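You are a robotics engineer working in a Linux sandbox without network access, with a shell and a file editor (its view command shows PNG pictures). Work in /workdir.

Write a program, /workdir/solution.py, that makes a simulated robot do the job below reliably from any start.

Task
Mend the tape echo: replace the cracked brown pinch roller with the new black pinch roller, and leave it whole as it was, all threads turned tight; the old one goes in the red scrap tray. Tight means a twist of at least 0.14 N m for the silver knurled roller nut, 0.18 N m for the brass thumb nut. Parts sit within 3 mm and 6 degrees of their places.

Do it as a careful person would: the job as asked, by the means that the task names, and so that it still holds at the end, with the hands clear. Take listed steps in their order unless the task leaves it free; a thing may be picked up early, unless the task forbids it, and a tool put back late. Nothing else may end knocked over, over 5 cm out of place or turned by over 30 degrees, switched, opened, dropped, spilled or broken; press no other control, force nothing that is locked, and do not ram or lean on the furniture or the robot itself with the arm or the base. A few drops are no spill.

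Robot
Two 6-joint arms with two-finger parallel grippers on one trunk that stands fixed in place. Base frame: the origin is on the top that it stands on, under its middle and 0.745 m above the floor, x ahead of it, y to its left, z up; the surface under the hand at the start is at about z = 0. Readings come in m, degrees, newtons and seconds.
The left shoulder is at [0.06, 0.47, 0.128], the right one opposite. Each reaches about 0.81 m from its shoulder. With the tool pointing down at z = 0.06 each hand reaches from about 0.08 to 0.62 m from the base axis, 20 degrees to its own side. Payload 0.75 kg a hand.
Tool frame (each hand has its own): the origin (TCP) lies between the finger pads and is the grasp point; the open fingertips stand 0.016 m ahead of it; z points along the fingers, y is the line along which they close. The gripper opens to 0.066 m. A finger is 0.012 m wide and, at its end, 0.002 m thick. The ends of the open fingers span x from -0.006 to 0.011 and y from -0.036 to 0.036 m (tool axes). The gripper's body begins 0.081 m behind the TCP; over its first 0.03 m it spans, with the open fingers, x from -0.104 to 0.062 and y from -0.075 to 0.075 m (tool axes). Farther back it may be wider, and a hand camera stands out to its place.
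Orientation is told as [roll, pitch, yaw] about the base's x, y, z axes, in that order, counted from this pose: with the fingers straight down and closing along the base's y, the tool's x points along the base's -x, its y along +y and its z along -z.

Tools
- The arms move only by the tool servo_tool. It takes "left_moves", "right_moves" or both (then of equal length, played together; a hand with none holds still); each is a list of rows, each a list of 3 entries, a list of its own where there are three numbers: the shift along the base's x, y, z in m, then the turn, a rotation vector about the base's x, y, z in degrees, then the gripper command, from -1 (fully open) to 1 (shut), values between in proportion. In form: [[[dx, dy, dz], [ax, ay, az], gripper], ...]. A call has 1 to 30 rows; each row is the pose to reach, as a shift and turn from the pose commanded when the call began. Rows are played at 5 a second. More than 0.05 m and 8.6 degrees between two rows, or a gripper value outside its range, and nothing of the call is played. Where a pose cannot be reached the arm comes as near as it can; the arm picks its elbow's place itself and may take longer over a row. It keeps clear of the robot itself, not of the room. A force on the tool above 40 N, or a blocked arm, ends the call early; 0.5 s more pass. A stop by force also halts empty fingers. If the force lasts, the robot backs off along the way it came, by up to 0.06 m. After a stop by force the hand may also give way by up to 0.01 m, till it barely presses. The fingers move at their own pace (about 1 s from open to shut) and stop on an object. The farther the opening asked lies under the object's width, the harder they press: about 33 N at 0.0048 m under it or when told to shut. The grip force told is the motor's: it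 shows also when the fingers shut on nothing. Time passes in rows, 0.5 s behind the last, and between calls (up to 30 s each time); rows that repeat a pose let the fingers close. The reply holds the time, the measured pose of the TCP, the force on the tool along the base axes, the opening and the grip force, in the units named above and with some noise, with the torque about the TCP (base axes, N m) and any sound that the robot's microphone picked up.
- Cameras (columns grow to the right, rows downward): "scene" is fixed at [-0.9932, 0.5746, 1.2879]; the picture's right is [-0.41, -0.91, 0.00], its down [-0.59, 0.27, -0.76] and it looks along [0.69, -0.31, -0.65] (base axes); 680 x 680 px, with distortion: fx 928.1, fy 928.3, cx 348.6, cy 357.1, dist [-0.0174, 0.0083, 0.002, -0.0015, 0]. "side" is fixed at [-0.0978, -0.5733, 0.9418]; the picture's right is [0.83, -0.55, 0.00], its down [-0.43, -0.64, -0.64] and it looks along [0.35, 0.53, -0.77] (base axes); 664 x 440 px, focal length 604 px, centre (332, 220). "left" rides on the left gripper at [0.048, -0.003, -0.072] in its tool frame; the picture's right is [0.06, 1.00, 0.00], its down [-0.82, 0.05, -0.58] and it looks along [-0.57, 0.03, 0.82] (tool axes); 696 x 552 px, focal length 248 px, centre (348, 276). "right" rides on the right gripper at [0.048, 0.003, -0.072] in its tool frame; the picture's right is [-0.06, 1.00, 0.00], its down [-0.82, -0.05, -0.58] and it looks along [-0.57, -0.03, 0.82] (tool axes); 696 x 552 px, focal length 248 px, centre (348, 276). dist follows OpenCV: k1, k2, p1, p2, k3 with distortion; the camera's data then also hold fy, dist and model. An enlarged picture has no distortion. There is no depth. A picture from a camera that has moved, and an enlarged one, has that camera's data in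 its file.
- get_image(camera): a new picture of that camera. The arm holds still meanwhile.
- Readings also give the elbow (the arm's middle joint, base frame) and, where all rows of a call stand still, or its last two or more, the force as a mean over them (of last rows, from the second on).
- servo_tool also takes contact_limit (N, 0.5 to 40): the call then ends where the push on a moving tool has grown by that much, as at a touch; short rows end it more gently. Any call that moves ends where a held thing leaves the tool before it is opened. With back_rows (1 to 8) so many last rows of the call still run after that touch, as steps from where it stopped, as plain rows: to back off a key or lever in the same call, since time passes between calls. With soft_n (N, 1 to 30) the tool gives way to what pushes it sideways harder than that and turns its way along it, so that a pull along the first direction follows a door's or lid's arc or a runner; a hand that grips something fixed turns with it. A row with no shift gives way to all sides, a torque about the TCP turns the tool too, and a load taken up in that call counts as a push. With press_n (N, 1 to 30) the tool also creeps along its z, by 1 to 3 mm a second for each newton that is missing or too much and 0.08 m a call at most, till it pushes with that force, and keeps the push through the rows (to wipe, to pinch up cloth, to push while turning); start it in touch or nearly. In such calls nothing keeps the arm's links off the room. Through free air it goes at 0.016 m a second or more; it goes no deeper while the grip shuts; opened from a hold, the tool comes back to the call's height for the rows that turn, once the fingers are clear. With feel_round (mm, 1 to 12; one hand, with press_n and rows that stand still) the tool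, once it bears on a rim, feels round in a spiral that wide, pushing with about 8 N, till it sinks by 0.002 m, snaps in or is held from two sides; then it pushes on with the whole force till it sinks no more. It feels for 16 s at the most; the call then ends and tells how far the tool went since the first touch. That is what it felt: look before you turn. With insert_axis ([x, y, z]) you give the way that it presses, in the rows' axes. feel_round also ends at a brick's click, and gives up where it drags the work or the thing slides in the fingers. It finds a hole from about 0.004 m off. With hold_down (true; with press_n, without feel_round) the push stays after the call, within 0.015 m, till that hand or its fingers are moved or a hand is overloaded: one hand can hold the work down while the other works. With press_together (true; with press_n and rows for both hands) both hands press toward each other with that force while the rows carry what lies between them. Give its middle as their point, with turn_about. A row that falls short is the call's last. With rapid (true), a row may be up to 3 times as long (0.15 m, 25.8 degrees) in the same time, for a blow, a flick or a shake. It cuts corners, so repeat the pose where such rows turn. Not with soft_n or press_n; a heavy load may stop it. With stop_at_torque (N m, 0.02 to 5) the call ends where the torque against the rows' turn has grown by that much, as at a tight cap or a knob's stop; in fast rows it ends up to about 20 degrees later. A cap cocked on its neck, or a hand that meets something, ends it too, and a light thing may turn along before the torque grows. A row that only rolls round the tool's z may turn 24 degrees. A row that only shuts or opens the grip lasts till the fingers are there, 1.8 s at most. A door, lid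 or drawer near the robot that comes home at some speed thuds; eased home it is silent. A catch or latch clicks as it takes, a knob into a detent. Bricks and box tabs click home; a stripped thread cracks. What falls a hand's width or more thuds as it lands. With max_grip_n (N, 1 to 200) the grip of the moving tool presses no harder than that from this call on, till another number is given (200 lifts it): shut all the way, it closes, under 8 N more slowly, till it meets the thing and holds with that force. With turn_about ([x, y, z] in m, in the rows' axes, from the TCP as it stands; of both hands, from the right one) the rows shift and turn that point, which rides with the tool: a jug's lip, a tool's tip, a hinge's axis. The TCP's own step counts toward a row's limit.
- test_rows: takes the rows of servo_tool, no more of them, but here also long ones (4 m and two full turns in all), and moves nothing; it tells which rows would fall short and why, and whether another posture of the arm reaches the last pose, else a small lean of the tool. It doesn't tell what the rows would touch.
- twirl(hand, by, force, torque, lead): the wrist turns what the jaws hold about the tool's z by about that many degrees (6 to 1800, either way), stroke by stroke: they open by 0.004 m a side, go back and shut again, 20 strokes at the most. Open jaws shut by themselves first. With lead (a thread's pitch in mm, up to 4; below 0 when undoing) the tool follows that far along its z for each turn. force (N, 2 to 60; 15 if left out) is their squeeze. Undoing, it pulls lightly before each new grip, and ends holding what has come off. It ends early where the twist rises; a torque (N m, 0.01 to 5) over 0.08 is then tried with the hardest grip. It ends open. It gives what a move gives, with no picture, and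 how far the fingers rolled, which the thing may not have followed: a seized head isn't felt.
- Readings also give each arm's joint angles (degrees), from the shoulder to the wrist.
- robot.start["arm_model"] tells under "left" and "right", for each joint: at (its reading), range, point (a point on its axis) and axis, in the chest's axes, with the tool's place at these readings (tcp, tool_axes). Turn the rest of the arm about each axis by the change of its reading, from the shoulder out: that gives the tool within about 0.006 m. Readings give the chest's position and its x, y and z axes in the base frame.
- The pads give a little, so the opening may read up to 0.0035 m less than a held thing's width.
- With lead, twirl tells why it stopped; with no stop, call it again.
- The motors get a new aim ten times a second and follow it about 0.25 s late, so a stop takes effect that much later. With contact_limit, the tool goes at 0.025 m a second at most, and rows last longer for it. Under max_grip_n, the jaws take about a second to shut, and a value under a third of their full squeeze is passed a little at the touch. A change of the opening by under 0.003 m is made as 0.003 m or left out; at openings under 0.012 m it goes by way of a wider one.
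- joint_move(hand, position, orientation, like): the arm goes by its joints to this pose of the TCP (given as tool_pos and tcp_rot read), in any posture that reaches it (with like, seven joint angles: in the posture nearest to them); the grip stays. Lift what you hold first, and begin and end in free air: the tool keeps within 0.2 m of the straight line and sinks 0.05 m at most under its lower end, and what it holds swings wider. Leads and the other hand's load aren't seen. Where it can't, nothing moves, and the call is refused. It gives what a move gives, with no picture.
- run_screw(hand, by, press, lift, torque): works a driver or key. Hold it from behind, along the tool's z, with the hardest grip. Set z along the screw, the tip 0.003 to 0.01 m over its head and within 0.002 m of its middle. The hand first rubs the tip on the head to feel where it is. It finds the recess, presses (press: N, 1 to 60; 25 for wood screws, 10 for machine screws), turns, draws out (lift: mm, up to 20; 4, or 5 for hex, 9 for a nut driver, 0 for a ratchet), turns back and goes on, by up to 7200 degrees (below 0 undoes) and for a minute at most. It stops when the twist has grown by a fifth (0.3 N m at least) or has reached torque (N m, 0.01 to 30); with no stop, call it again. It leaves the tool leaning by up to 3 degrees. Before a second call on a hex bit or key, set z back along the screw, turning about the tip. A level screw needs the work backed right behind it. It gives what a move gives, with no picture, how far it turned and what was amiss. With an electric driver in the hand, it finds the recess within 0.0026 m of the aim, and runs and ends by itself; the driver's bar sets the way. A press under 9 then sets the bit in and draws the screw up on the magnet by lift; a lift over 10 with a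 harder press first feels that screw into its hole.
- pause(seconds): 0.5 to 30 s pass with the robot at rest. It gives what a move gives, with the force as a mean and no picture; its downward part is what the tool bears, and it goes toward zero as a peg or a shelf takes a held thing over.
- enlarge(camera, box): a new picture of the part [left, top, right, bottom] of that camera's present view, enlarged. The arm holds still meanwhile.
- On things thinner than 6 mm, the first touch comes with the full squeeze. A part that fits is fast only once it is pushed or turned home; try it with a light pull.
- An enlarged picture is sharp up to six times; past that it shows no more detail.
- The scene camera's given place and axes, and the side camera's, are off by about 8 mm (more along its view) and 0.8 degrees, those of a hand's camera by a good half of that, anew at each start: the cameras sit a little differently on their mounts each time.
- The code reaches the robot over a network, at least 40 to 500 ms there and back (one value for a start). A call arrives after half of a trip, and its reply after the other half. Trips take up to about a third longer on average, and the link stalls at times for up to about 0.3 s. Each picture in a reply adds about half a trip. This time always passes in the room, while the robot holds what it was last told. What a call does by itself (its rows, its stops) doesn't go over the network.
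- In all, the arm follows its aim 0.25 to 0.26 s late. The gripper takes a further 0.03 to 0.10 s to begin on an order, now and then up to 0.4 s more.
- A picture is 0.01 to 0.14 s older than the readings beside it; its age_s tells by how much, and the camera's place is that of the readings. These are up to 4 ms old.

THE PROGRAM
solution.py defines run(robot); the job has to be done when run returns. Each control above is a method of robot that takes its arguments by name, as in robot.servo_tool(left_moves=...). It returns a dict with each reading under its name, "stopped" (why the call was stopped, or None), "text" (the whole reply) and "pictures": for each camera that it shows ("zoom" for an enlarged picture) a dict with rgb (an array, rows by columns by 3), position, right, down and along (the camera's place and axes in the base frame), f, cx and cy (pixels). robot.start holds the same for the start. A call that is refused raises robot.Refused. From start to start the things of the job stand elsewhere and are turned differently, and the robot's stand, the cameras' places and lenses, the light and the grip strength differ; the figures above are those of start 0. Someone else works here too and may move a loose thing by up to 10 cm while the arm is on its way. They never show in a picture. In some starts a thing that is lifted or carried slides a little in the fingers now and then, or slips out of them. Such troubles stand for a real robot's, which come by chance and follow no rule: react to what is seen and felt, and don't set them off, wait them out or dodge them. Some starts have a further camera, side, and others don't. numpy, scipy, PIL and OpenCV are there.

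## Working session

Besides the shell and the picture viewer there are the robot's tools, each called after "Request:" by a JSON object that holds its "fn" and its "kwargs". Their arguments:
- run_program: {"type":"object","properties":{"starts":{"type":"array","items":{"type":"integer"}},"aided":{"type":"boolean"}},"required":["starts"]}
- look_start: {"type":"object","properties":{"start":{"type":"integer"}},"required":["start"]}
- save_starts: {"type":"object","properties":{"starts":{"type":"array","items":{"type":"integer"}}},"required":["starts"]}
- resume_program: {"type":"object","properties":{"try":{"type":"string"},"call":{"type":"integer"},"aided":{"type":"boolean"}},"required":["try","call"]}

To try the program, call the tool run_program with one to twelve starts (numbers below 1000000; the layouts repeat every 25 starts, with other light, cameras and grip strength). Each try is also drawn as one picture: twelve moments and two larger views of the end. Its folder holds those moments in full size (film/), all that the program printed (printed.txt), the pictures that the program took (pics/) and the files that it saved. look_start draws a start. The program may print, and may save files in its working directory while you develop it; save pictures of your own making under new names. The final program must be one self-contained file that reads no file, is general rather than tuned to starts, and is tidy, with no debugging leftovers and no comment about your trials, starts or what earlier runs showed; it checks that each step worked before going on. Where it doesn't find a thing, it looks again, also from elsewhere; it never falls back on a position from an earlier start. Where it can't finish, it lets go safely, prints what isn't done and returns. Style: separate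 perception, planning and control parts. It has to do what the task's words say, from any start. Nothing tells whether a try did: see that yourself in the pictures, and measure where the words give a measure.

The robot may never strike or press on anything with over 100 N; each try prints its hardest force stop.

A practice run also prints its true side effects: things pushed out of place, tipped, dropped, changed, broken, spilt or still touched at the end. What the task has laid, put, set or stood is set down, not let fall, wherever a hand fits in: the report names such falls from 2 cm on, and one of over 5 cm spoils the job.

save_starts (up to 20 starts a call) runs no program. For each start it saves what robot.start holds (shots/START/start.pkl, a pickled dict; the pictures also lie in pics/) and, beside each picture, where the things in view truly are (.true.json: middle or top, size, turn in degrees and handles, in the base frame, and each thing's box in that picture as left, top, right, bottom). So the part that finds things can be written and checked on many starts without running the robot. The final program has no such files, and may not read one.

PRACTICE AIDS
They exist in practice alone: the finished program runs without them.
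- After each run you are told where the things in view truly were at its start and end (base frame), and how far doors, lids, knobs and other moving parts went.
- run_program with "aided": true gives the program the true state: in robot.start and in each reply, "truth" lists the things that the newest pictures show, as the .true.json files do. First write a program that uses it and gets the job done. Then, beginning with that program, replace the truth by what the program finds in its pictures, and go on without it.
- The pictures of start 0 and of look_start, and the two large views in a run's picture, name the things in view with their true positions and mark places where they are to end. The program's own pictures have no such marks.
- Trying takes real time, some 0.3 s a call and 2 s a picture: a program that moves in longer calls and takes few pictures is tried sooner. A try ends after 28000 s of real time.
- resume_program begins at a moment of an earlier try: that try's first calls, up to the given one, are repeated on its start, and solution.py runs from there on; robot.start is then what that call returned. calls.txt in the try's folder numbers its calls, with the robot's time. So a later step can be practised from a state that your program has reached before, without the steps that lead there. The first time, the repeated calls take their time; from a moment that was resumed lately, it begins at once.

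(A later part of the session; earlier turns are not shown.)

```bash
cd /workdir && cat src/d_find.py src/e_plan.py
```

```text
# ======================================================================
# Perception: finding things
# ======================================================================

COARSE = (10, 8, 8, 6, 6, 4, 4, 3, 3, 2, 2, 1.4, 1)
FINE = (3, 3, 2, 2, 1.4, 1)


def sweep(picture, model, rests, places, blur, count, is_round=False):
    """Tries a model in every way of lying at every place, and gives the likeliest poses.

    A round thing has edges in all directions, so edges that all run one way count against it.
    """
    eye = picture.camera[:3, 3]
    steep = np.linalg.norm((eye - places)[:, :2], axis=1) < 1.1 * (eye - places)[:, 2]
    places = places[steep & (abs(picture.project(places) - picture.centre) < picture.centre).all(1)]
    field = picture.edge_field(blur)
    merits = np.zeros((len(rests), len(places)))
    tiles = np.floor(places[:, :2] / 0.08) @ [1, 100]
    for tile in np.unique(tiles):
        some = places[tiles == tile]
        for k, rest in enumerate(rests):
            edges = model(carry(inv(rest), eye - some.mean(0)))[::3]
            pixels = picture.project(some[:, None] + carry(rest, edges[:, :3]))
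            along = picture.project(some[:, None] + carry(rest, edges[:, :3] + 0.001 * edges[:, 3:])) - pixels
            along = along @ [1, 1j]
            across = -(along / (abs(along) + 1e-9)) ** 2
            agreement = (picture.sample(field, pixels) @ [1, -1j] * across).real.clip(0)
            merits[k, tiles == tile] = agreement.mean(1) - is_round * abs((agreement * across).mean(1))
    merit, found = merits.max(0), []
    while len(found) < count and (merit > 0).any():
        k = merit.argmax()
        found.append(pose(places[k]) @ rests[merits[:, k].argmax()])
        merit[np.linalg.norm(places - places[k], axis=1) < 0.022] = 0
    return found


def fit_in(picture, model, guess, spread, pivot, blurs):
    """Fits a model near a guessed pose."""
    return Fit(picture, model, inv(picture.camera) @ guess, spread, pivot).search(blurs).refine()


def find_deck(picture, bench, places):
    """Searches a whole picture for the deck."""
    rests = [flat_pose((0, 0, -DECK_TOP), yaw) for yaw in np.radians(np.arange(-180, 180, 10))]
    fits = [fit_in(picture, bench.deck_model, guess, [0.01, 0.01, 0.008, 0.05, 0.05, 0.08], (0, 0, 0.1), COARSE)
            for guess in sweep(picture, bench.deck_model, rests, places + [0, 0, DECK_TOP], 5, 6)]
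    fits = [fit for fit in fits if fit.share > 0.82 and fit.matched > 170]
    return max(fits, key=lambda fit: fit.matched * fit.share ** 2, default=None)


def fit_part(picture, part, guess, shift, height, lean, blurs=FINE):
    """Fits a part near a guessed pose, and gives None unless most of its edges are there."""
    spin = 1e-4 if isinstance(part, Disc) else max(lean, 10 * shift)
    fit = fit_in(picture, part.model, guess, [shift, shift, height, lean, lean, spin], (0, 0, part.height), blurs)
    found = fit.share > 0.6 and fit.matched > 35 and abs(fit.state[2]) < 0.003 + 4 * height
    return fit if found and part.has_colour(picture.colour_at(carry(fit.place, part.face[:, :3] * 0.7))) else None


def likely_poses(picture, part, bench, around, reach):
    """Where in a picture a part might lie, within reach of a point."""
    step = 0.004 if isinstance(part, Disc) else 0.008
    places = around * [1, 1, 0] + grid((-reach, reach), (-reach, reach), step)
    places[:, 2] = np.maximum(bench.support(places, part), 0.004)
    for other in bench.solids(part):
        if other.radius > 0.01:
            places = places[(other.gaps(places)[0] > 0.008) | (places[:, 2] > other.top)]
    blur = np.clip(0.4 * step * picture.f / (picture.camera[2, 3] - 0.03), 1.2, 5)
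    return sweep(picture, part.model, part.rests(), places, blur, 4, isinstance(part, Disc))


class TableMap:
    """How far each place on the table lies from anything that is not bare table."""

    CELL, REACH = 0.004, 0.8

    def __init__(self, pictures):
        span = (-self.REACH, self.REACH)
        places = grid(span, span, self.CELL)
        side = round(np.sqrt(len(places)))
        bare = np.any([self._bare(picture, places) for picture in pictures], 0).reshape(side, side)
        self.room = cv2.distanceTransform(bare.astype(np.uint8), cv2.DIST_L2, 5) * self.CELL

    @staticmethod
    def _bare(picture, places):
        """Bare table is the widest warm and bright patch that has no edges but those of its grain."""
        shade = cv2.GaussianBlur(np.log(picture.image + 20), (0, 0), 1.0)
        slope = np.sqrt((cv2.Sobel(shade, -1, 1, 0) ** 2 + cv2.Sobel(shade, -1, 0, 1) ** 2).mean(2)) / 8
        red, green, blue = picture.image.transpose(2, 0, 1)
        warm = (red > 0.35 * np.percentile(red[picture.clear > 0], 85)) & (red > 0.9 * green) & (red > 1.1 * blue)
        smooth = cv2.erode(((slope < 0.016) & warm) * picture.clear, np.ones((3, 3)))
        labels, stats = cv2.connectedComponentsWithStats(smooth, connectivity=4)[1:3]
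        areas = np.r_[0, stats[1:, cv2.CC_STAT_AREA]]
        patch = (areas[labels] > max(0.4 * areas.max(), 1)).astype(np.uint8)
        patch = cv2.morphologyEx(patch, cv2.MORPH_CLOSE, np.ones((13, 13))) * (slope < 0.04) * picture.clear
        sight = places - picture.camera[:3, 3]
        steep = np.linalg.norm(sight[:, :2], axis=1) < -1.5 * sight[:, 2]
        return steep & picture.shows(picture.project(places), patch)

    def room_at(self, points):
        index = np.round((points[..., :2] + self.REACH) / self.CELL).astype(int).clip(0, len(self.room) - 1)
        return self.room[index[..., 0], index[..., 1]]

# ======================================================================
# Planning: grips, places and ways that are clear and within reach
# ======================================================================

SPARE = 0.014              # how much wider than a part the fingers open
GRIP_HEIGHT = 0.018        # the TCP above a disc's lower face
LID_PITCH = np.radians(14)  # lets the camera see the deck's front edge past the held lid

# Places on the deck's top where a disc can wait: clear of the lid, and under it.
OUTER_SLOTS = ((-0.085, -0.060), (-0.085, -0.110))
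INNER_SLOTS = ((-0.043, 0.028), (0.040, 0.028), (-0.043, -0.075), (0.040, -0.075), (-0.043, 0.075),
               (0.040, 0.075), (-0.030, 0.113), (0.030, 0.113), (0.030, -0.113))


def robot_solids(frame):
    """The mast and the arms' bases, with the room that the robot keeps around them."""
    solids = [column((0, 0), 0.055, 0.11), column((0, 0), 0.042, 0.7)]
    for y in (-0.47, 0.47):
        solids += [column((0.06, y), 0.088, 0.165), column((0.06, y), 0.062, 0.3)]
    return [Solid(frame @ solid.pose, solid.half, solid.height, solid.radius) for solid in solids]


def clearance(points, solids):
    """For each set of points, its least distance from the solids."""
    return np.min([np.maximum(*solid.gaps(points)) for solid in solids], axis=(0, -1))


def grips(part):
    """The ways to hold a part: tool poses in its frame, each with its cost."""
    if isinstance(part, Lid):
        middle = (0, 0, part.height + 0.012)
        return [(down_pose(middle, yaw, pitch) @ pose((-0.003, 0, -0.008)), cost)
                for yaw, pitch, cost in ((0, LID_PITCH, 0), (0, 0, 3), (0, -0.4, 4), (np.pi, -LID_PITCH, 5))]
    if isinstance(part, Box):
        return [(down_pose((0, 0, part.height - 0.004), yaw, pitch), 6 * abs(pitch))
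                for yaw in (np.pi / 2, -np.pi / 2) for pitch in (0, 0.3, -0.3)]
    ways = []
    for pitch in np.radians([0, 15, -15, 30, -30, 45, -45]):
        tool = down_pose((0, 0, part.height / 2), 0, pitch) @ pose((-0.004 * (pitch != 0), 0, 0))
        lowest = carry(tool, BLADE_TIP)[:, 2].min()
        tool = backed(tool, (GRIP_HEIGHT - FINGERTIP - lowest) / np.cos(pitch))
        ways += [(flat_pose((0, 0, 0), yaw) @ tool, 1.5 * (pitch != 0) + abs(pitch))
                 for yaw in np.radians(np.arange(0, 360, 15))]
    return ways


def best_tool(hand, options, part, place, bench, roll=0.0):
    """Of tool poses with costs at a part's place, the cheapest that is clear and within reach, with its cost."""
    tools = np.array([tool for tool, _ in options])
    points = gripper_points(min(part.width + SPARE, FULL_OPENING)) @ tools[:, :3, :3].transpose(0, 2, 1)
    points = points + tools[:, None, :3, 3]
    solids = [solid for solid in bench.solids(part) + robot_solids(hand.frame)
              if solid.gaps(tools[0, :3, 3])[0] < 0.2] or [DECK_BODY]
    beside = np.linalg.norm(points - tools[:, None, :3, 3], axis=2) < 0.05
    floor = np.where(beside, carry(place, part.hull())[:, 2].min() + 0.0005, 0.012)
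    free = (clearance(points, solids) > 0.0005) & (points[..., 2] > floor).all(1)
    crowding = np.clip(1 - clearance(points + [0, 0, 0.006], solids) / 0.0075, 0, 1)
    costs = [cost + 1.5 * lean_of(tool) + 3 * crowded + 0.2 * abs(hand.roll_at(tool) - roll)
             for (tool, cost), crowded in zip(options, crowding)]
    for k in np.argsort(costs):
        upright = tools[k][2, 2] < -np.cos(np.radians(50))
        if free[k] and upright and hand.reaches(tools[k]) and hand.reaches(raised(tools[k], 0.02)):
            return tools[k], costs[k]
    return None


def plan_grip(hand, part, place, bench, shunned=(), roll=0.0):
    """How to take a part at a pose, away from the tool poses at which that has failed."""
    options = [(place @ grip, cost) for grip, cost in grips(part)]
    for failed in shunned:
        options = [(tool, cost + 2 * (tool[:3, 1] @ failed[:3, 1]) ** 8) for tool, cost in options]
    return best_tool(hand, options, part, place, bench, roll)


def plan_put(hand, place, bench, roll=0.0):
    """How to hold the load so that it is just above a pose; a disc may lie turned any way."""
    yaws = np.radians(np.arange(0, 360, 15)) if isinstance(hand.load, Disc) else [0]
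    options = [(place @ flat_pose((0, 0, 0.003), yaw) @ inv(hand.held), 0) for yaw in yaws]
    return best_tool(hand, options, hand.load, place, bench, roll)


def free_slots(part, bench):
    """The places on the deck where a disc can wait without being in the way."""
    needs_lid_on = part in bench.thumb_nuts or bench.lid.at_home
    places = [pose((*slot, DECK_TOP)) for slot in OUTER_SLOTS + (() if needs_lid_on else INNER_SLOTS)]
    others = [other for other in bench.parts if other is not part and other.pose is not None]
    return [place for place in places
            if all(other.gaps(place[:3, 3])[0] > part.radius + 0.012 or other.top < DECK_TOP for other in others)]


def table_spots(hand, part, bench):
    """Poses on the bare table that have room for a part, the handiest first."""
    places = hand.shoulder * [1, 1, 0] + grid((-0.52, 0.52), (-0.52, 0.52), 0.012)
    distance = np.linalg.norm((places - hand.shoulder)[:, :2], axis=1)
    places = places[(distance > 0.2) & (distance < 0.5) & (bench.table.room_at(places) > part.extent.min())]
    others = [other for other in bench.parts if other is not part and other.pose is not None]
    inside = grid(*np.outer(part.extent, (-1, 1)), 0.012)
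    spots = []
    for yaw in np.radians([0, 20, -20, 45, -45, 70, -70]) if isinstance(part, Box) else [0]:
        points = places[:, None] + carry(flat_pose((0, 0, 0), yaw), inside)
        room = bench.table.room_at(points).min(1)
        for other in others + [DECK_BODY]:
            wanted = 0.045 if other is bench.new_roller else 0.015
            room = np.minimum(room, other.gaps(points)[0].min(1) - wanted)
        cost = np.linalg.norm(places, axis=1) + 0.03 * abs(yaw) + 12 * np.clip(0.035 - room, 0, 1)
        spots += [(cost[k], flat_pose(places[k], yaw)) for k in np.flatnonzero(room > 0.008)]
    return [spot for _, spot in sorted(spots, key=lambda spot: spot[0])[:300:5]]


def plan_rest(hand, part, bench):
    """Where to lay the load aside so that the same hand can take it again."""
    slots = free_slots(part, bench) if isinstance(part, Disc) else []
    slots.sort(key=lambda place: norm(place[:3, 3] - hand.position) + 0.1 * (tuple(place[:2, 3]) in OUTER_SLOTS))
    for places in (lambda: slots, lambda: table_spots(hand, part, bench)):
        for place in places():
            if plan_put(hand, place, bench):
                again = plan_grip(hand, part, place, bench)
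                if again and again[1] < 2.2:
                    return place
    return None


def plan_handover(giver, taker, part, bench):
    """The place on the deck where one hand best leaves its load for the other."""
    offers = []
    for place in free_slots(part, bench):
        put = plan_put(giver, place, bench)
        grip = put and plan_grip(taker, part, place, bench)
        if grip:
            offers.append((put[1] + grip[1] + 3 * norm(place[:3, 3] - taker.shoulder), place))
    return min(offers, key=lambda offer: offer[0])[1] if offers else None


def plan_view(hand, target, height, side):
    """A pose from which the camera, so high above a point, sees it clear of the fingers; or None.

    side is the angle by which the hand is turned out of the arm's plane.
    """
    bearing = hand.bearing(target)
    upright = down_pose((0, 0, 0), bearing + side)[:3, :3]
    clear = upright @ [-0.15, 0, 1]
    for short in sorted(np.arange(-0.2, 0.3, 0.02), key=abs):
        sight = np.array([short * np.cos(bearing), short * np.sin(bearing), -height])
        rotation = Rotation.align_vectors([sight], [clear])[0].as_matrix() @ upright
        view = pose(target - sight - rotation @ hand.mount[:3, 3], rotation)
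        body = carry(view, gripper_points(FULL_OPENING))
        if hand.reaches(view) and clearance(body[None], robot_solids(hand.frame))[0] > 0.01:
            return view
    return None


def passing_height(hand, goal, bench):
    """How high the TCP has to be for the gripper and its load to pass over everything on the way."""
    points = gripper_points(max(hand.opening, (1 - hand.command) / 2 * FULL_OPENING))
    if hand.load:
        points = np.vstack([points, carry(hand.held, hand.load.hull()), hand.held[:3, 3]])
    start = hand.pose
    leg = twist(goal, start)
    rolled = hand.roll_at(goal) - hand.joints[5]
    if abs(rolled) > np.pi:
        spins = [-hand.sense * rolled * share for share in np.linspace(0, 1, 40)]
        tools = [twisted(start, np.r_[leg[:3] * k / 39, 0, 0, spin]) for k, spin in enumerate(spins)]
    else:
        tools = [twisted(start, leg * share) for share in np.linspace(0, 1, 12 + int(norm(leg[:2]) / 0.01))]
    swept = np.vstack([carry(at_height(tool, 0), points) for tool in tools])
    floor = np.full(len(swept), 0.035 if norm(leg[:2]) > 0.04 else -0.01)
    for solid in bench.solids():
        near = solid.gaps(swept * [1, 1, 0] + [0, 0, solid.position[2]])[0] < 0.012
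        floor[near] = np.maximum(floor[near], solid.top)
    return (floor - swept[:, 2]).max() + 0.009
```

```bash
cd /workdir && cat src/f_hand.py
```

```text
# ======================================================================
# Control: one arm, its true pose and its motions
# ======================================================================

ROW_TURN = np.radians(6)
ROLL_RANGE = np.radians(170)


class Setback(Exception):
    """Something went wrong that a new attempt may mend."""


class Kinematics:
    """The arm's six turning joints, from the model that the robot tells."""

    JOINTS = [0, 1, 3, 4, 5, 6]

    def __init__(self, start, side):
        model = start["arm_model"][side]
        chest = pose(start["chest position"], np.array(start["chest axes"]).T)
        axes = np.array(model["axis"])[self.JOINTS] @ chest[:3, :3].T
        self.axes = axes / np.linalg.norm(axes, axis=1)[:, None]
        self.points = carry(chest, np.array(model["point"])[self.JOINTS])
        self.rest = np.radians(model["at"])[self.JOINTS]
        self.limits = np.radians(model["range"])[self.JOINTS]
        self.limits[5] = -np.inf, np.inf
        self.tool = chest @ pose(model["tcp"], Rotation.from_matrix(np.array(model["tool_axes"]).T).as_matrix())
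        self.shoulder = self.points[1]

    def forward(self, joints):
        """The tool's pose and the Jacobian."""
        chain, points, axes = np.eye(4), [], []
        for point, axis, rotation in zip(self.points, self.axes, turn(self.axes * (joints - self.rest)[:, None])):
            points.append(carry(chain, point))
            axes.append(chain[:3, :3] @ axis)
            chain = chain @ pose(point - rotation @ point, rotation)
        tool = chain @ self.tool
        return tool, np.hstack([np.cross(axes, tool[:3, 3] - np.array(points)), axes]).T

    def inverse(self, goal, joints):
        """The joint angles near the given ones that come closest to a pose."""
        for _ in range(40):
            tool, jacobian = self.forward(joints)
            step = np.linalg.solve(jacobian.T @ jacobian + 1e-5 * np.eye(6), jacobian.T @ twist(goal, tool))
            joints = np.clip(joints + step / max(1, abs(step).max() / 0.4), *self.limits.T)
            if abs(step).max() < 1e-5:
                break
        return joints


class Friction:
    """Learns, joint by joint, the command's lead at which the joint is at ease and the play around it."""

    SAG = np.radians([0, -1.0, -0.35, 0, 0, 0])
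    USUAL = np.radians([0.17, 0.95, 0.48, 0.12, 0.17, 0.18])

    def __init__(self):
        self.state = np.stack([self.SAG, self.USUAL], 1)
        self.covariance = np.array([np.diag([(0.7 * play) ** 2, (0.25 * play) ** 2]) for play in self.USUAL])

    def lead(self, push=0.0):
        return self.state[:, 0] + push * np.clip(self.state[:, 1], 0.3 * self.USUAL, 2.5 * self.USUAL)

    def forget(self, share):
        self.covariance[:, 0, 0] += (share * self.USUAL) ** 2

    def learn(self, push, lead):
        """Takes in the leads at which the joints that were pushed one way came to rest."""
        for j in np.flatnonzero(push):
            covariance, sense = self.covariance[j], np.array([1.0, push[j]])
            covariance += np.diag([(0.06 * self.USUAL[j]) ** 2, (0.03 * self.USUAL[j]) ** 2])
            gain = covariance @ sense / (sense @ covariance @ sense + (0.15 * self.USUAL[j]) ** 2)
            self.state[j] += gain * (lead[j] - sense @ self.state[j])
            covariance -= np.outer(gain, sense @ covariance)


class Hand:
    """One arm. Its poses are true ones in the deck's frame: the readings corrected by what its camera saw."""

    def __init__(self, robot, side):
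        self.robot, self.side = robot, side
        self.arm = Kinematics(robot.start, side)
        self.friction = Friction()
        self.offsets = np.zeros(6)      # true joint angles less their readings
        self.frame = np.eye(4)          # takes the robot's base frame to the deck's
        self.command = -1.0
        self.load, self.held = None, np.eye(4)
        self._take(robot.start)
        self.aim, self.adrift = self.read, True
        self.told_mount = inv(self.read) @ Picture(robot.start["pictures"][side]).told
        self.mount = self.told_mount

    # ---- readings

    def _take(self, reply):
        self.reply = reply
        rotation = Rotation.from_euler("xyz", self._reading("tcp_rot"), degrees=True).as_matrix()
        self.read = pose(self._reading("tool_pos"), rotation @ FINGERS_DOWN)
        self.joints = self.arm.inverse(self.read, np.radians(self._reading("joint angles"))[self.arm.JOINTS])
        return reply

    def _reading(self, name):
        return self.reply[f"{self.side}_{name}"]

    @property
    def opening(self):
        return self._reading("gripper_width")

    @property
    def unloaded(self):
        return norm(self._reading("ft_force")) < 6

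    @property
    def modelled(self):
        """The pose in the base frame that the readings and the joints' offsets give."""
        return self.arm.forward(self.joints + self.offsets)[0]

    @property
    def pose(self):
        return self.frame @ self.modelled

    @property
    def position(self):
        return self.pose[:3, 3]

    @property
    def shoulder(self):
        return carry(self.frame, self.arm.shoulder)

    @property
    def sense(self):
        """The left arm mirrors the right one."""
        return 1 if self.side == "right" else -1

    @property
    def lead(self):
        """How far each joint's command lies ahead of the joint."""
        return self.arm.inverse(self.aim, self.joints) - self.joints

    # ---- reach

    def _joints_for(self, goal, near):
        return self.arm.inverse(inv(self.frame) @ goal, near + self.offsets) - self.offsets

    def bearing(self, place):
        return np.arctan2(*(place[:2] - self.shoulder[:2])[::-1])

    def roll_at(self, goal):
        """About the angle of the wrist's last joint at a pose."""
        return self.sense * wrap(self.bearing(goal[:3, 3]) - yaw_of(goal))

    def reaches(self, goal):
        bearing = self.sense * wrap(self.bearing(goal[:3, 3]) - yaw_of(self.frame))
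        joints = self._joints_for(goal, np.array([bearing, 0, 1.4, 0, 1.5, self.roll_at(goal)]))
        miss = twist(goal, self.frame @ self.arm.forward(joints + self.offsets)[0])
        inside = (joints > self.arm.limits[:, 0] + 0.03) & (joints < self.arm.limits[:, 1] - 0.03)
        return (norm(miss[:3]) < 0.001 and norm(miss[3:]) < 0.01 and inside.all()
                and joints[2] > np.radians(17) and abs(wrap(joints[5])) <= ROLL_RANGE)

    def eased(self, goal):
        """A pose in free air, with the fingers swung outward as far as the arm's reach demands."""
        bearing = self.bearing(goal[:3, 3])
        for angle in np.radians(np.arange(0, 46, 3)):
            leaning = twisted(goal, np.r_[0, 0, 0, angle * np.sin(bearing), -angle * np.cos(bearing), 0])
            if self.reaches(leaning):
                return leaning
        return goal

    def error(self, goal):
        """The twist to a goal, its shift taken at the fingertips."""
        return twist(backed(goal, -FINGERTIP), backed(self.pose, -FINGERTIP))

    def miss(self, goal):
        """The distance to a goal, with height and turns counting for less than sideways shifts."""
        return norm(self.error(goal) * [1, 1, 0.3, 0.005, 0.005, 0.03])

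    # ---- pictures

    def look(self, masked=True):
        picture = Picture(self.robot.get_image(camera=self.side)["pictures"][self.side])
        self.read = picture.told @ inv(self.told_mount)
        self.joints = self.arm.inverse(self.read, self.joints)
        return self._placed(picture, masked)

    def enlarge(self, picture, point, times):
        """An enlarged picture of what the newest picture shows around a point."""
        size = np.array(picture.clear.shape[::-1])
        corner = np.clip(picture.project(point) - size / times / 2, 0, size - size / times)
        box = [int(edge) for edge in np.r_[corner, corner + size / times]]
        return self._placed(Picture(self.robot.enlarge(camera=self.side, box=box)["pictures"]["zoom"]), True)

    def _placed(self, picture, masked):
        picture.camera = self.pose @ self.mount @ inv(self.read @ self.told_mount) @ picture.told
        for hull in finger_hulls(self.opening) if masked else ():
            picture.cover(carry(self.pose, hull))
        return picture

    # ---- motions

    def play(self, steps, **options):
        """Plays rows, given as twists from the commanded pose, and keeps track of that pose."""
        rows = [[step[:3].tolist(), np.degrees(step[3:]).tolist(), self.command] for step in steps]
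        before = self.joints[5]
        stop = self._take(self.robot.servo_tool(**{f"{self.side}_moves": rows}, **options))["stopped"]
        if not stop:
            self.aim = twisted(self.aim, steps[-1])
        elif "stop_at_torque" in options:
            self.aim = twisted(self.aim, steps[-1] * abs(self.joints[5] - before) / norm(steps[-1][3:]))
        else:
            self.aim, self.adrift = self.read, True
        if self.load and self.opening < self.load.width - 0.005:
            lost = self.unload()
            lost.forget()
            raise Setback(f"the {lost.name} slipped out of the fingers")
        if stop and "stop_at_torque" not in options:
            raise Setback(stop)
        return stop

    def anchor(self):
        """Makes the commanded pose known again, by commanding one outright. For free air only."""
        easy = self.arm.forward(self.joints + self.friction.lead())[0]
        angles = np.round(Rotation.from_matrix(easy[:3, :3] @ FINGERS_DOWN).as_euler("xyz", degrees=True), 1)
        position = np.round(easy[:3, 3], 4)
        self._take(self.robot.joint_move(hand=self.side, position=position.tolist(), orientation=angles.tolist(),
                                         like=self._reading("joint angles")))
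        self.aim = pose(position, Rotation.from_euler("xyz", angles, degrees=True).as_matrix() @ FINGERS_DOWN)
        self.adrift = False

    def move(self, *goals, speed=0.035, relax=True):
        """Goes along straight legs, by so many metres a row, leading each joint through its friction."""
        path, here = [self.joints], self.pose
        for goal in goals:
            if len(path) > 1:
                path.append(path[-1])
            path += self._leg(here, goal, path[-1], speed)
            here = goal
        self._follow(path, relax)

    def _leg(self, start, goal, joints, speed):
        """The joint angles along a straight leg, with the wrist rolling the way that its range allows."""
        leg, marks = twist(goal, start), [joints]
        count = int(np.ceil(max(norm(leg[:3]) / speed, norm(leg[3:]) / ROW_TURN, 1e-6)))
        for k in range(1, count + 1):
            marks.append(self._joints_for(twisted(start, leg * k / count), marks[-1]))
        marks = np.array(marks)
        detour = np.clip(wrap(marks[-1, 5]), -ROLL_RANGE, ROLL_RANGE) - marks[-1, 5]
        marks[:, 5] += np.linspace(0, detour, count + 1)
        rows = max(count, int(np.ceil((2 * np.pi - norm(leg[3:])) / ROW_TURN))) if abs(detour) > np.pi else count
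        at = np.linspace(0, count, rows + 1)[1:]
        return list(np.stack([np.interp(at, np.arange(count + 1), joint) for joint in marks.T], 1))

    def _follow(self, path, relax=True):
        steps = np.diff(path, axis=0)
        pushes = np.sign(steps) * (abs(steps) > np.radians(0.03))
        aims = [joints + self.friction.lead(push) for joints, push in zip(path[1:], pushes)]
        peak = aims[-1]
        aims += [peak] * 2 + [path[-1] + self.friction.lead()] * relax
        while aims:
            steps, here = [], self.aim
            for aim in (self.arm.forward(joints)[0] for joints in aims[:26]):
                gap = twist(aim, here)
                count = int(np.ceil(max(norm(gap[:3]) / 0.049, norm(gap[3:]) / np.radians(8.4), 1e-6)))
                steps += [twist(twisted(here, gap * k / count), self.aim) for k in range(1, count + 1)]
                here = aim
                aims.pop(0)
                if len(steps) >= 26:
                    break
            self.play(steps)
        self.friction.forget(min(0.6, abs(path[-1] - path[0]).max()))
        if self.unloaded and (abs(path[-1] - self.joints) < self.friction.USUAL + 0.005).all():
            self.friction.learn(pushes[-1], peak - self.joints)

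    def nudge(self, goal, slack=0.0):
        """Takes a small step to a goal: up or down by the shoulder, sideways by the wrist with its little friction."""
        error = (self.error(goal).reshape(2, 3) @ self.frame[:3, :3]).ravel()
        jacobian = self.arm.forward(self.joints + self.offsets)[1]
        rows, used = ([0, 1, 2, 5], [1, 3, 4, 5]) if abs(error[2]) > slack else ([0, 1, 5], [3, 4, 5])
        step = np.zeros(6)
        step[used] = 0.9 * np.linalg.lstsq(jacobian[np.ix_(rows, used)], error[rows], rcond=0.05)[0]
        push = np.sign(step) * (abs(step) > np.radians([0, 0.03, 0, 0.04, 0.04, 0.15]))
        before, kept = self.joints, self.joints + self.lead
        peak, easy = [np.where(push, before + step + self.friction.lead(way), kept) for way in (push, 0)]
        self.play([twist(self.arm.forward(aim)[0], self.aim) for aim in (peak, peak, peak, easy)])
        if self.unloaded:
            stuck = (self.joints - before) * push < np.minimum(0.2 * abs(step), np.radians(0.04))
            self.friction.learn(push, peak - self.joints + stuck * push * np.radians(0.15))

    def settle(self, goal, tolerance=0.0004, tries=5):
        """Brings the tool to a goal that is near."""
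        for _ in range(tries):
            error = self.error(goal)
            if norm(error[:3]) > 0.004 or norm(error[3:5]) > np.radians(1.3):
                self.move(goal, speed=0.012)
            elif self.miss(goal) > tolerance:
                self.nudge(goal, 2 * tolerance)
            else:
                break

    def advance(self, shift, step=0.005, overshoot=0.0):
        """Goes by a shift in steps so short that the soft arm presses only lightly on what it meets.

        Gives the distance that was left when it was held up.
        """
        start, length = self.pose, norm(shift)
        way, done, stalls = np.asarray(shift) / length, 0.0, 0
        while done < length - 0.0007 and stalls < (2 if length - done > 0.0015 else 1):
            wanted = min(done + step, length + overshoot)
            goal = twisted(start, np.r_[way * wanted, 0, 0, 0])
            if length < 0.008 and overshoot < 0.003:
                self.nudge(goal)
            else:
                self.move(goal, speed=0.004)
            before, done = done, (self.position - start[:3, 3]) @ way
            stalls = stalls + 1 if done - before < 0.25 * (wanted - before) else 0
        return length - done

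    def roll(self, to, rate=23.5, wait=0, lift=0.0, **options):
        """Turns the wrist's last joint, and nothing else, to an angle in degrees."""
        by = np.radians(to) - self.joints[5] - self.lead[5]
        axis = self.aim[:3, 2] * np.sign(self.arm.forward(self.joints)[1][3:, 5] @ self.aim[:3, 2])
        count = max(1, int(np.ceil(abs(by) / np.radians(rate))))
        steps = [np.r_[0, 0, lift, axis * by] * k / count for k in range(1, count + 1)]
        return self.play([np.zeros(6)] * wait + steps, **options)

    # ---- the fingers

    def open_to(self, opening):
        """Sets the opening that the fingers take with the next motion."""
        self.command = float(np.clip(1 - 2 * opening / FULL_OPENING, -1, 1))

    def grip(self, opening, force=None):
        self.open_to(opening)
        self.play([np.zeros(6)], **({"max_grip_n": force} if force else {}))

    def take_up(self, part):
        self.load, self.held = part, inv(self.pose) @ part.pose
        part.forget()

    def unload(self):
        part, self.load = self.load, None
        part.pose = self.pose @ self.held
        return part
```

```bash
cd /workdir && cat src/g_work.py src/h_job.py
```

```text
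# ======================================================================
# Control: what one hand can do, checking by sight and by feel
# ======================================================================

# Places in the base frame from which a hand surveys its side of the table, and where it rests.
LOOKOUTS = {"right": ((0.24, -0.17), (0.36, -0.40), (0.30, -0.58), (0.35, -0.17), (0.16, -0.20), (0.26, -0.04),
                      (0.44, -0.45), (0.40, -0.66)),
            "left": ((0.28, 0.22), (0.30, 0.08), (0.38, 0.30), (0.20, 0.14), (0.32, 0.45), (0.42, 0.16))}
RESTS = {"right": (0.30, -0.45, 0.30), "left": (0.28, 0.42, 0.30)}
LOOKOUT_HEIGHT, LOOKOUT_PITCH = 0.29, 0.25

PITCH = 0.001              # of all three threads
THREAD_TURNS = 6.4
STROKE = 165.0             # the wrist rolls between plus and minus so many degrees


class Worker:
    """A hand and its camera at work on the bench."""

    def __init__(self, robot, side, bench):
        self.hand, self.bench = Hand(robot, side), bench
        self.shunned = []      # tool poses at which taking a part has failed
        self.sure = False      # whether the newest picture fixed the hand at the deck

    # ---- moving about

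    def travel(self, goal):
        """Goes up, over and down to a pose in free air."""
        hand = self.hand
        height = passing_height(hand, goal, self.bench)
        if hand.position[2] < height - 0.002:
            hand.move(hand.eased(at_height(hand.pose, height)), speed=0.012 if hand.load else 0.025)
        if hand.adrift:
            hand.anchor()
        over = [hand.eased(at_height(goal, height))] if goal[2, 3] < height else []
        hand.move(*over, goal, speed=0.028 if hand.load else 0.035)
        if hand.miss(goal) > 0.015:
            hand.adrift = True
            raise Setback("the arm fell short")

    def lookout(self, place):
        return self.hand.eased(self.hand.frame @ down_pose((*place, LOOKOUT_HEIGHT), 0, LOOKOUT_PITCH))

    def views_of(self, point, height):
        views = [plan_view(self.hand, np.array(point, float), height, side) for side in (0, 1.6, -1.6)]
        return [view for view in views if view is not None]

    def rest(self):
        self.travel(self.hand.frame @ down_pose(RESTS[self.hand.side], 0))

    # ---- seeing

    def find_mount(self):
        """Finds how the camera sits on the hand, from where it sees the open fingers."""
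        hand = self.hand
        fit = Fit(hand.look(masked=False), finger_edges, inv(hand.told_mount),
                  [0.005, 0.004, 0.006, 0.006, 0.006, 0.006], hand.told_mount[:3, 3]).search(COARSE[1:]).refine()
        if fit.share > 0.7:
            hand.mount = inv(fit.pose)
        return fit.share > 0.7

    def _adopt(self, fit):
        """Takes the hand's pose from a fit of the deck."""
        fit.picture.camera = inv(fit.pose)
        self.hand.frame = fit.picture.camera @ inv(self.hand.modelled @ self.hand.mount)

    def see_deck(self, picture):
        for spread, blurs, share in (([0.002] * 3 + [0.012] * 3, FINE, 0.62), ([0.01] * 3 + [0.05] * 3, COARSE, 0.75)):
            fit = fit_in(picture, self.bench.deck_model, np.eye(4), spread, self.hand.position, blurs)
            if fit.share > share and fit.matched > 25 and fit.doubt < 0.0028:
                self._adopt(fit)
                return True
        return False

    def search_deck(self, views):
        hand = self.hand
        for view in views:
            hand.move(hand.eased(at_height(hand.pose, max(hand.position[2], 0.26))), view)
            picture = hand.look()
            fit = find_deck(picture, self.bench, carry(hand.frame, grid((0.08, 0.55), (-0.5, 0.3), 0.012)))
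            if fit:
                self._adopt(fit)
                return
        raise Setback("the tape echo is not in sight")

    def calibrate(self, views):
        """Finds the joints' offsets from how the deck looks in several postures."""
        hand, sightings, mount = self.hand, [], self.hand.mount
        deck = inv(hand.frame)

        def misses(x):
            level = flat_pose((deck[0, 3] + x[6], deck[1, 3] + x[7], 0), yaw_of(deck) + x[8])
            off = [twist(hand.arm.forward(joints + x[:6])[0], level @ camera @ inv(pose((*x[9:], 0)) @ mount))
                   for joints, camera in sightings]
            return np.r_[(off / np.repeat([0.001, 0.008], 3)).ravel(),
                         x / [0.02, 0.015, 0.02, 0.05, 0.05, 0.04, 0.04, 0.04, 0.1, 0.001, 0.0005]]

        for view in views:
            if view is not None:
                hand.move(hand.eased(view))
            picture = hand.look()
            if self.see_deck(picture):
                sightings.append((hand.joints, picture.camera))
                found = least_squares(misses, np.zeros(11), loss="soft_l1").x
                hand.offsets, hand.mount = found[:6], pose((*found[9:], 0)) @ mount
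                hand.frame = picture.camera @ inv(hand.modelled @ hand.mount)
        if len(sightings) < 2:
            raise Setback("the tape echo could not be measured")

    def see_load(self, picture):
        """Measures how the load sits in the fingers.

        One picture tells its depth only roughly, so that is taken as known unless it has shifted.
        """
        hand, part = self.hand, self.hand.load
        guess = hand.pose @ hand.held
        fit = fit_part(picture, part, guess, 0.002, 0.0001, 0.03)
        if not fit or abs((fit.place - guess)[:3, 3] @ hand.pose[:3, 0]) > 0.0008:
            fit = (fit_part(picture, part, guess, 0.002, 0.002, 0.05)
                   or fit_part(picture, part, guess, 0.006, 0.005, 0.25, COARSE[2:]))
        if fit:
            hand.held = inv(hand.pose) @ fit.place
        if isinstance(part, Disc) and self.holds_square:
            middle = carry(hand.held, (0, 0, part.height / 2))
            hand.held = pose(middle, FINGERS_DOWN) @ pose((0, 0, -part.height / 2))
        picture.cover(carry(hand.pose @ hand.held, part.hull()))

    @property
    def holds_square(self):
        return lean_of(self.hand.held) < np.radians(5)

    def observe(self):
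        """Takes a picture and corrects by it the load's place in the fingers and the hand's place at the deck."""
        picture = self.hand.look()
        if self.hand.load:
            self.see_load(picture)
        self.sure = DECK_BODY.gaps(self.hand.position)[0] < 0.06 and self.see_deck(picture)
        return picture

    def _note(self, part, place):
        """Notes a part's pose, evened out where it plainly lies flat or on its pin."""
        if isinstance(part, Tray):
            standing = at_height(levelled(place), 0)
            self.hand.frame, place = standing @ inv(place) @ self.hand.frame, standing
        elif lean_of(place) < np.radians(7 if isinstance(part, Disc) else 2.5):
            place = levelled(place @ pose((0, 0, part.height))) @ pose((0, 0, -part.height))
            support = self.bench.support(place[None, :3, 3], part)[0]
            if norm((place - part.home)[:2, 3]) < 0.003:
                support = part.home[2, 3]
            if support > 0 and abs(place[2, 3] - support) < 0.003:
                place = at_height(place, support)
        part.pose = place

    def see(self, part):
        """Looks whether a part is about where it is thought to be, and notes where it is."""
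        picture = self.observe()
        fit = (fit_part(picture, part, part.pose, 0.003, 0.001 if self.sure else 0.004, 0.05)
               or fit_part(picture, part, part.pose, 0.012, 0.005, 0.2, COARSE[2:]))
        if fit:
            self._note(part, fit.place)
        else:
            part.forget()
        return bool(fit)

    def spot(self, part, picture, around):
        """Searches the newest picture for a part, checking each likely place in an enlarged picture."""
        for guess in likely_poses(picture, part, self.bench, around, 0.3):
            times = min(6, 42 * norm(guess[:3, 3] - picture.camera[:3, 3]) / picture.f / part.extent.max())
            close = self.hand.enlarge(picture, guess[:3, 3], times) if times > 1.3 else picture
            fit = fit_part(close, part, guess, 0.006, 0.006, 0.2, COARSE)
            if fit and fit.share > 0.68:
                self._note(part, fit.place)
                return True
        return False

    def search(self, part):
        """Looks for a part from above where it last was, and then from all over this side of the table."""
        hand = self.hand
        views = [self.lookout(place) for place in LOOKOUTS[hand.side]]
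        if part.last_pose is not None:
            last = part.last_pose[:3, 3]
            views = self.views_of(last * [1, 1, 0], 0.3) + sorted(views, key=lambda view: norm(view[:3, 3] - last))
        for view in views:
            self.travel(view)
            if self.spot(part, self.observe(), view[:3, 3]):
                return
        raise Setback(f"the {part.name} is not in sight")

    # ---- taking and leaving

    def reach_for(self, part, roll=0.0):
        """Brings the open fingers around a part."""
        hand = self.hand
        hand.open_to(part.width + SPARE)
        for _ in range(5):
            if part.pose is None:
                self.search(part)
            expected = part.pose
            plan = plan_grip(hand, part, expected, self.bench, self.shunned, roll)
            if not plan:
                raise Setback(f"the {hand.side} hand has no way to take the {part.name}")
            grip = inv(expected) @ plan[0]
            self.travel(hand.eased(backed(plan[0], 0.05)))
            if not self.see(part) or norm(twist(part.pose, expected) * np.repeat([1, 0.06], 3)) > 0.012:
                continue
            if not best_tool(hand, [(part.pose @ grip, 0)], part, part.pose, self.bench):
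                continue
            hand.settle(backed(part.pose @ grip, part.grip_depth + 0.006), 0.001)
            if self.see(part):
                break
        else:
            raise Setback(f"the {part.name} does not stay in sight")
        goal = part.pose @ grip
        hand.settle(backed(goal, part.grip_depth + 0.005), 0.0007)
        self.shunned.append(goal)
        if hand.advance(goal[:3, 3] - hand.position, 0.008) > 0.004:
            raise Setback(f"the fingers met something at the {part.name}")
        hand.settle(goal, 0.0006, 3)

    def close_on(self, part, force):
        self.hand.grip(0, force)
        if abs(self.hand.opening - part.width) > 0.003:
            self.hand.grip(part.width + SPARE)
            raise Setback(f"the fingers did not close on the {part.name}")
        self.shunned.clear()

    def pick(self, part):
        self.reach_for(part)
        self.close_on(part, 25)
        self.hand.take_up(part)

    def line_up(self, place, hover, tolerance, roll=0.0):
        """Brings the load to just above a pose, and corrects that by sight."""
        hand = self.hand
        plan = plan_put(hand, place, self.bench, roll)
        if not plan:
            raise Setback(f"the {hand.side} hand has no way to put the {hand.load.name} there")
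        self.travel(hand.eased(raised(plan[0], hover + 0.005)))
        for last in (False, False, False, False, True):
            self.observe()
            goal = place @ inv(hand.held)
            if isinstance(hand.load, Disc):
                goal = place @ flat_pose((0, 0, 0), yaw_of(plan[0]) - yaw_of(goal)) @ inv(hand.held)
            goal = raised(goal, hover)
            if last or hand.miss(goal) < 1.5 * tolerance:
                return goal
            hand.settle(goal, tolerance)

    def lower_to(self, height, step=0.005, overshoot=0.001):
        """Lowers the load till it is at a height or is held up; gives how far above that height it is."""
        now = (self.hand.pose @ self.hand.held)[2, 3]
        return self.hand.advance((0, 0, height - now), step, overshoot) if now > height else now - height

    def let_go(self):
        hand = self.hand
        part = hand.unload()
        hand.grip(part.width + SPARE)
        hand.move(hand.eased(backed(hand.pose, 0.05)), speed=0.015)
        return part

    def put(self, place):
        """Sets the load down on a level surface and looks that it stays there."""
        self.line_up(place, 0.012, 0.0015)
        if self.lower_to(place[2, 3] - (0.0005 if self.sure else 0.008), 0.004) > 0.018:
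            raise Setback(f"something is in the way of the {self.hand.load.name}")
        part = self.let_go()
        if not self.see(part):
            self.search(part)

    # ---- threads

    def regrip(self, nut, to):
        """Opens the fingers, rolls the wrist back and centres the hand on a nut again."""
        hand = self.hand
        hand.open_to(nut.width + 0.009)
        hand.roll(to, wait=1)
        self.observe()
        hand.settle(down_pose(nut.position + [0, 0, GRIP_HEIGHT], yaw_of(hand.pose)), 0.0007, 3)

    def unscrew(self, nut):
        """Turns a nut off its thread, and ends holding it."""
        hand = self.hand
        self.reach_for(nut, np.radians(STROKE - 15))
        self.close_on(nut, 30)
        turns = 0.0
        for _ in range(14):
            share = (hand.joints[5] + np.radians(STROKE)) / (2 * np.pi)
            hand.open_to(0)
            hand.roll(-STROKE, wait=1, lift=PITCH * share, max_grip_n=30 if turns < 1 else 20)
            turns += share
            nut.pose = raised(nut.home, PITCH * min(turns, THREAD_TURNS))
            if turns > THREAD_TURNS + 0.4:
                gripping = hand.pose
                if hand.advance((0, 0, 0.005), 0.004) < 0.002:
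                    nut.pose = hand.pose @ inv(gripping) @ nut.pose
                    hand.take_up(nut)
                    return
                hand.move(gripping)
            self.regrip(nut, STROKE)
        raise Setback(f"the {nut.name} does not come off")

    def slip_on(self, entry, tip, roll=0.0):
        """Lowers the load onto its pins till it is as low as the entry pose; tip is where it would rest on them."""
        hand = self.hand
        for aside in ((0, 0), (0, 0), (1, 0), (-1, 0), (0, 1), (0, -1)):
            place = pose(0.0012 * np.r_[aside, 0]) @ entry
            self.line_up(place, tip - entry[2, 3] + 0.0025, 0.0003, roll)
            caught = max(entry[2, 3], tip - 0.004)
            if self.lower_to(caught, 0.003) < 0.0015 and self.lower_to(entry[2, 3], 0.007) < 0.002:
                return
        raise Setback(f"the {hand.load.name} does not go on")

# ======================================================================
# The job
# ======================================================================

ATTEMPTS = 5


class Repair:
    """The steps of the repair. Each of them can be begun again after a setback."""

    def __init__(self, robot):
        self.bench = Bench()
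        self.right, self.left = Worker(robot, "right", self.bench), Worker(robot, "left", self.bench)

    def steps(self):
        bench = self.bench
        upper = [*bench.thumb_nuts, bench.lid, bench.cover, bench.roller_nut, bench.spacer]
        return ([("find the tape echo, the new roller and the tray", self.survey)]
                + [(f"take off the {part.name}", partial(self.set_aside, part)) for part in upper]
                + [("put the old roller in the scrap tray", self.scrap_old_roller)]
                + [(f"fit the {part.name}", partial(self.fit, part)) for part in [bench.new_roller] + upper[::-1]]
                + [("take the hands away", self.right.rest)])

    def survey(self):
        right, left, bench = self.right, self.left, self.bench
        for worker, view in ((left, down_pose(RESTS["left"], 0)), (right, right.lookout(LOOKOUTS["right"][0]))):
            worker.hand.anchor()
            worker.hand.move(view)
            if not worker.find_mount():
                raise Setback("the fingers are not in sight")
        right.search_deck([right.lookout(place) for place in LOOKOUTS["right"]])
        places = ((-0.01, -0.05, 0.22), (-0.02, 0.01, 0.20), (0, -0.07, 0.19), (-0.01, -0.02, 0.19))
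        right.calibrate([None] + [down_pose(place, right.hand.bearing(np.array(place)) - roll)
                                  for place, roll in zip(places, np.radians([50, 150, -50, -150]))])
        pictures = []
        for place in LOOKOUTS["right"][:3]:
            right.travel(right.lookout(place))
            pictures.append(right.hand.look())
            if bench.new_roller.pose is None:
                right.spot(bench.new_roller, pictures[-1], right.hand.position)
        bench.table = TableMap(pictures)
        if bench.new_roller.pose is None:
            right.search(bench.new_roller)
        right.rest()
        left.hand.frame = right.hand.frame
        views = left.views_of((-0.02, 0.02, DECK_TOP), 0.26)
        left.search_deck(views)
        left.calibrate([None] + views[1:])
        left.search(bench.tray)
        left.rest()

    def take(self, worker, part):
        """Gets a part into a hand."""
        if worker.hand.load is part:
            return
        on_thread = part in self.bench.nuts and part.pose is not None and norm((part.position - part.home[:3, 3])[:2]) < 0.003
        if on_thread:
            worker.unscrew(part)
        else:
            worker.pick(part)

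    def set_aside(self, part):
        self.take(self.right, part)
        place = plan_rest(self.right.hand, part, self.bench)
        if place is None:
            raise Setback(f"there is no room to lay the {part.name} aside")
        self.right.put(place)

    def scrap_old_roller(self):
        right, left, roller, tray = self.right, self.left, self.bench.old_roller, self.bench.tray
        self.take(right, roller)
        place = plan_handover(right.hand, left.hand, roller, self.bench)
        right.put(place)
        right.rest()
        self.take(left, roller)
        left.travel(left.hand.eased(down_pose(tray.position + [0, 0, 0.13], left.hand.bearing(tray.position))))
        if not left.see(tray):
            left.search(tray)
        left.put(raised(levelled(tray.pose), tray.FLOOR))
        left.rest()

    def fit(self, part):
        right, bench = self.right, self.bench
        self.take(right, part)
        if isinstance(part, Disc):
            right.travel(raised(right.hand.pose, 0.02))
            right.observe()
            if not right.holds_square:
                self.set_aside(part)
                self.take(right, part)
        if part in bench.nuts:
            right.slip_on(raised(part.home, PITCH * THREAD_TURNS), STUD_TOP if part in bench.thumb_nuts else SPINDLE_TOP, np.radians(-120))
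            right.screw_down(part)
        elif part is bench.cover:
            right.slip_on(raised(part.home, 0.008), 0.08)
            right.lower_to(DECK_TOP - 0.003, 0.012, 0.012)
        elif part is bench.lid:
            right.slip_on(part.home, STUD_TOP - part.height + 0.003)
        else:
            right.slip_on(part.home, SPINDLE_TOP)
        right.let_go()
        if not (right.see(part) and part.at_home):
            raise Setback(f"the {part.name} is not in its place")
```

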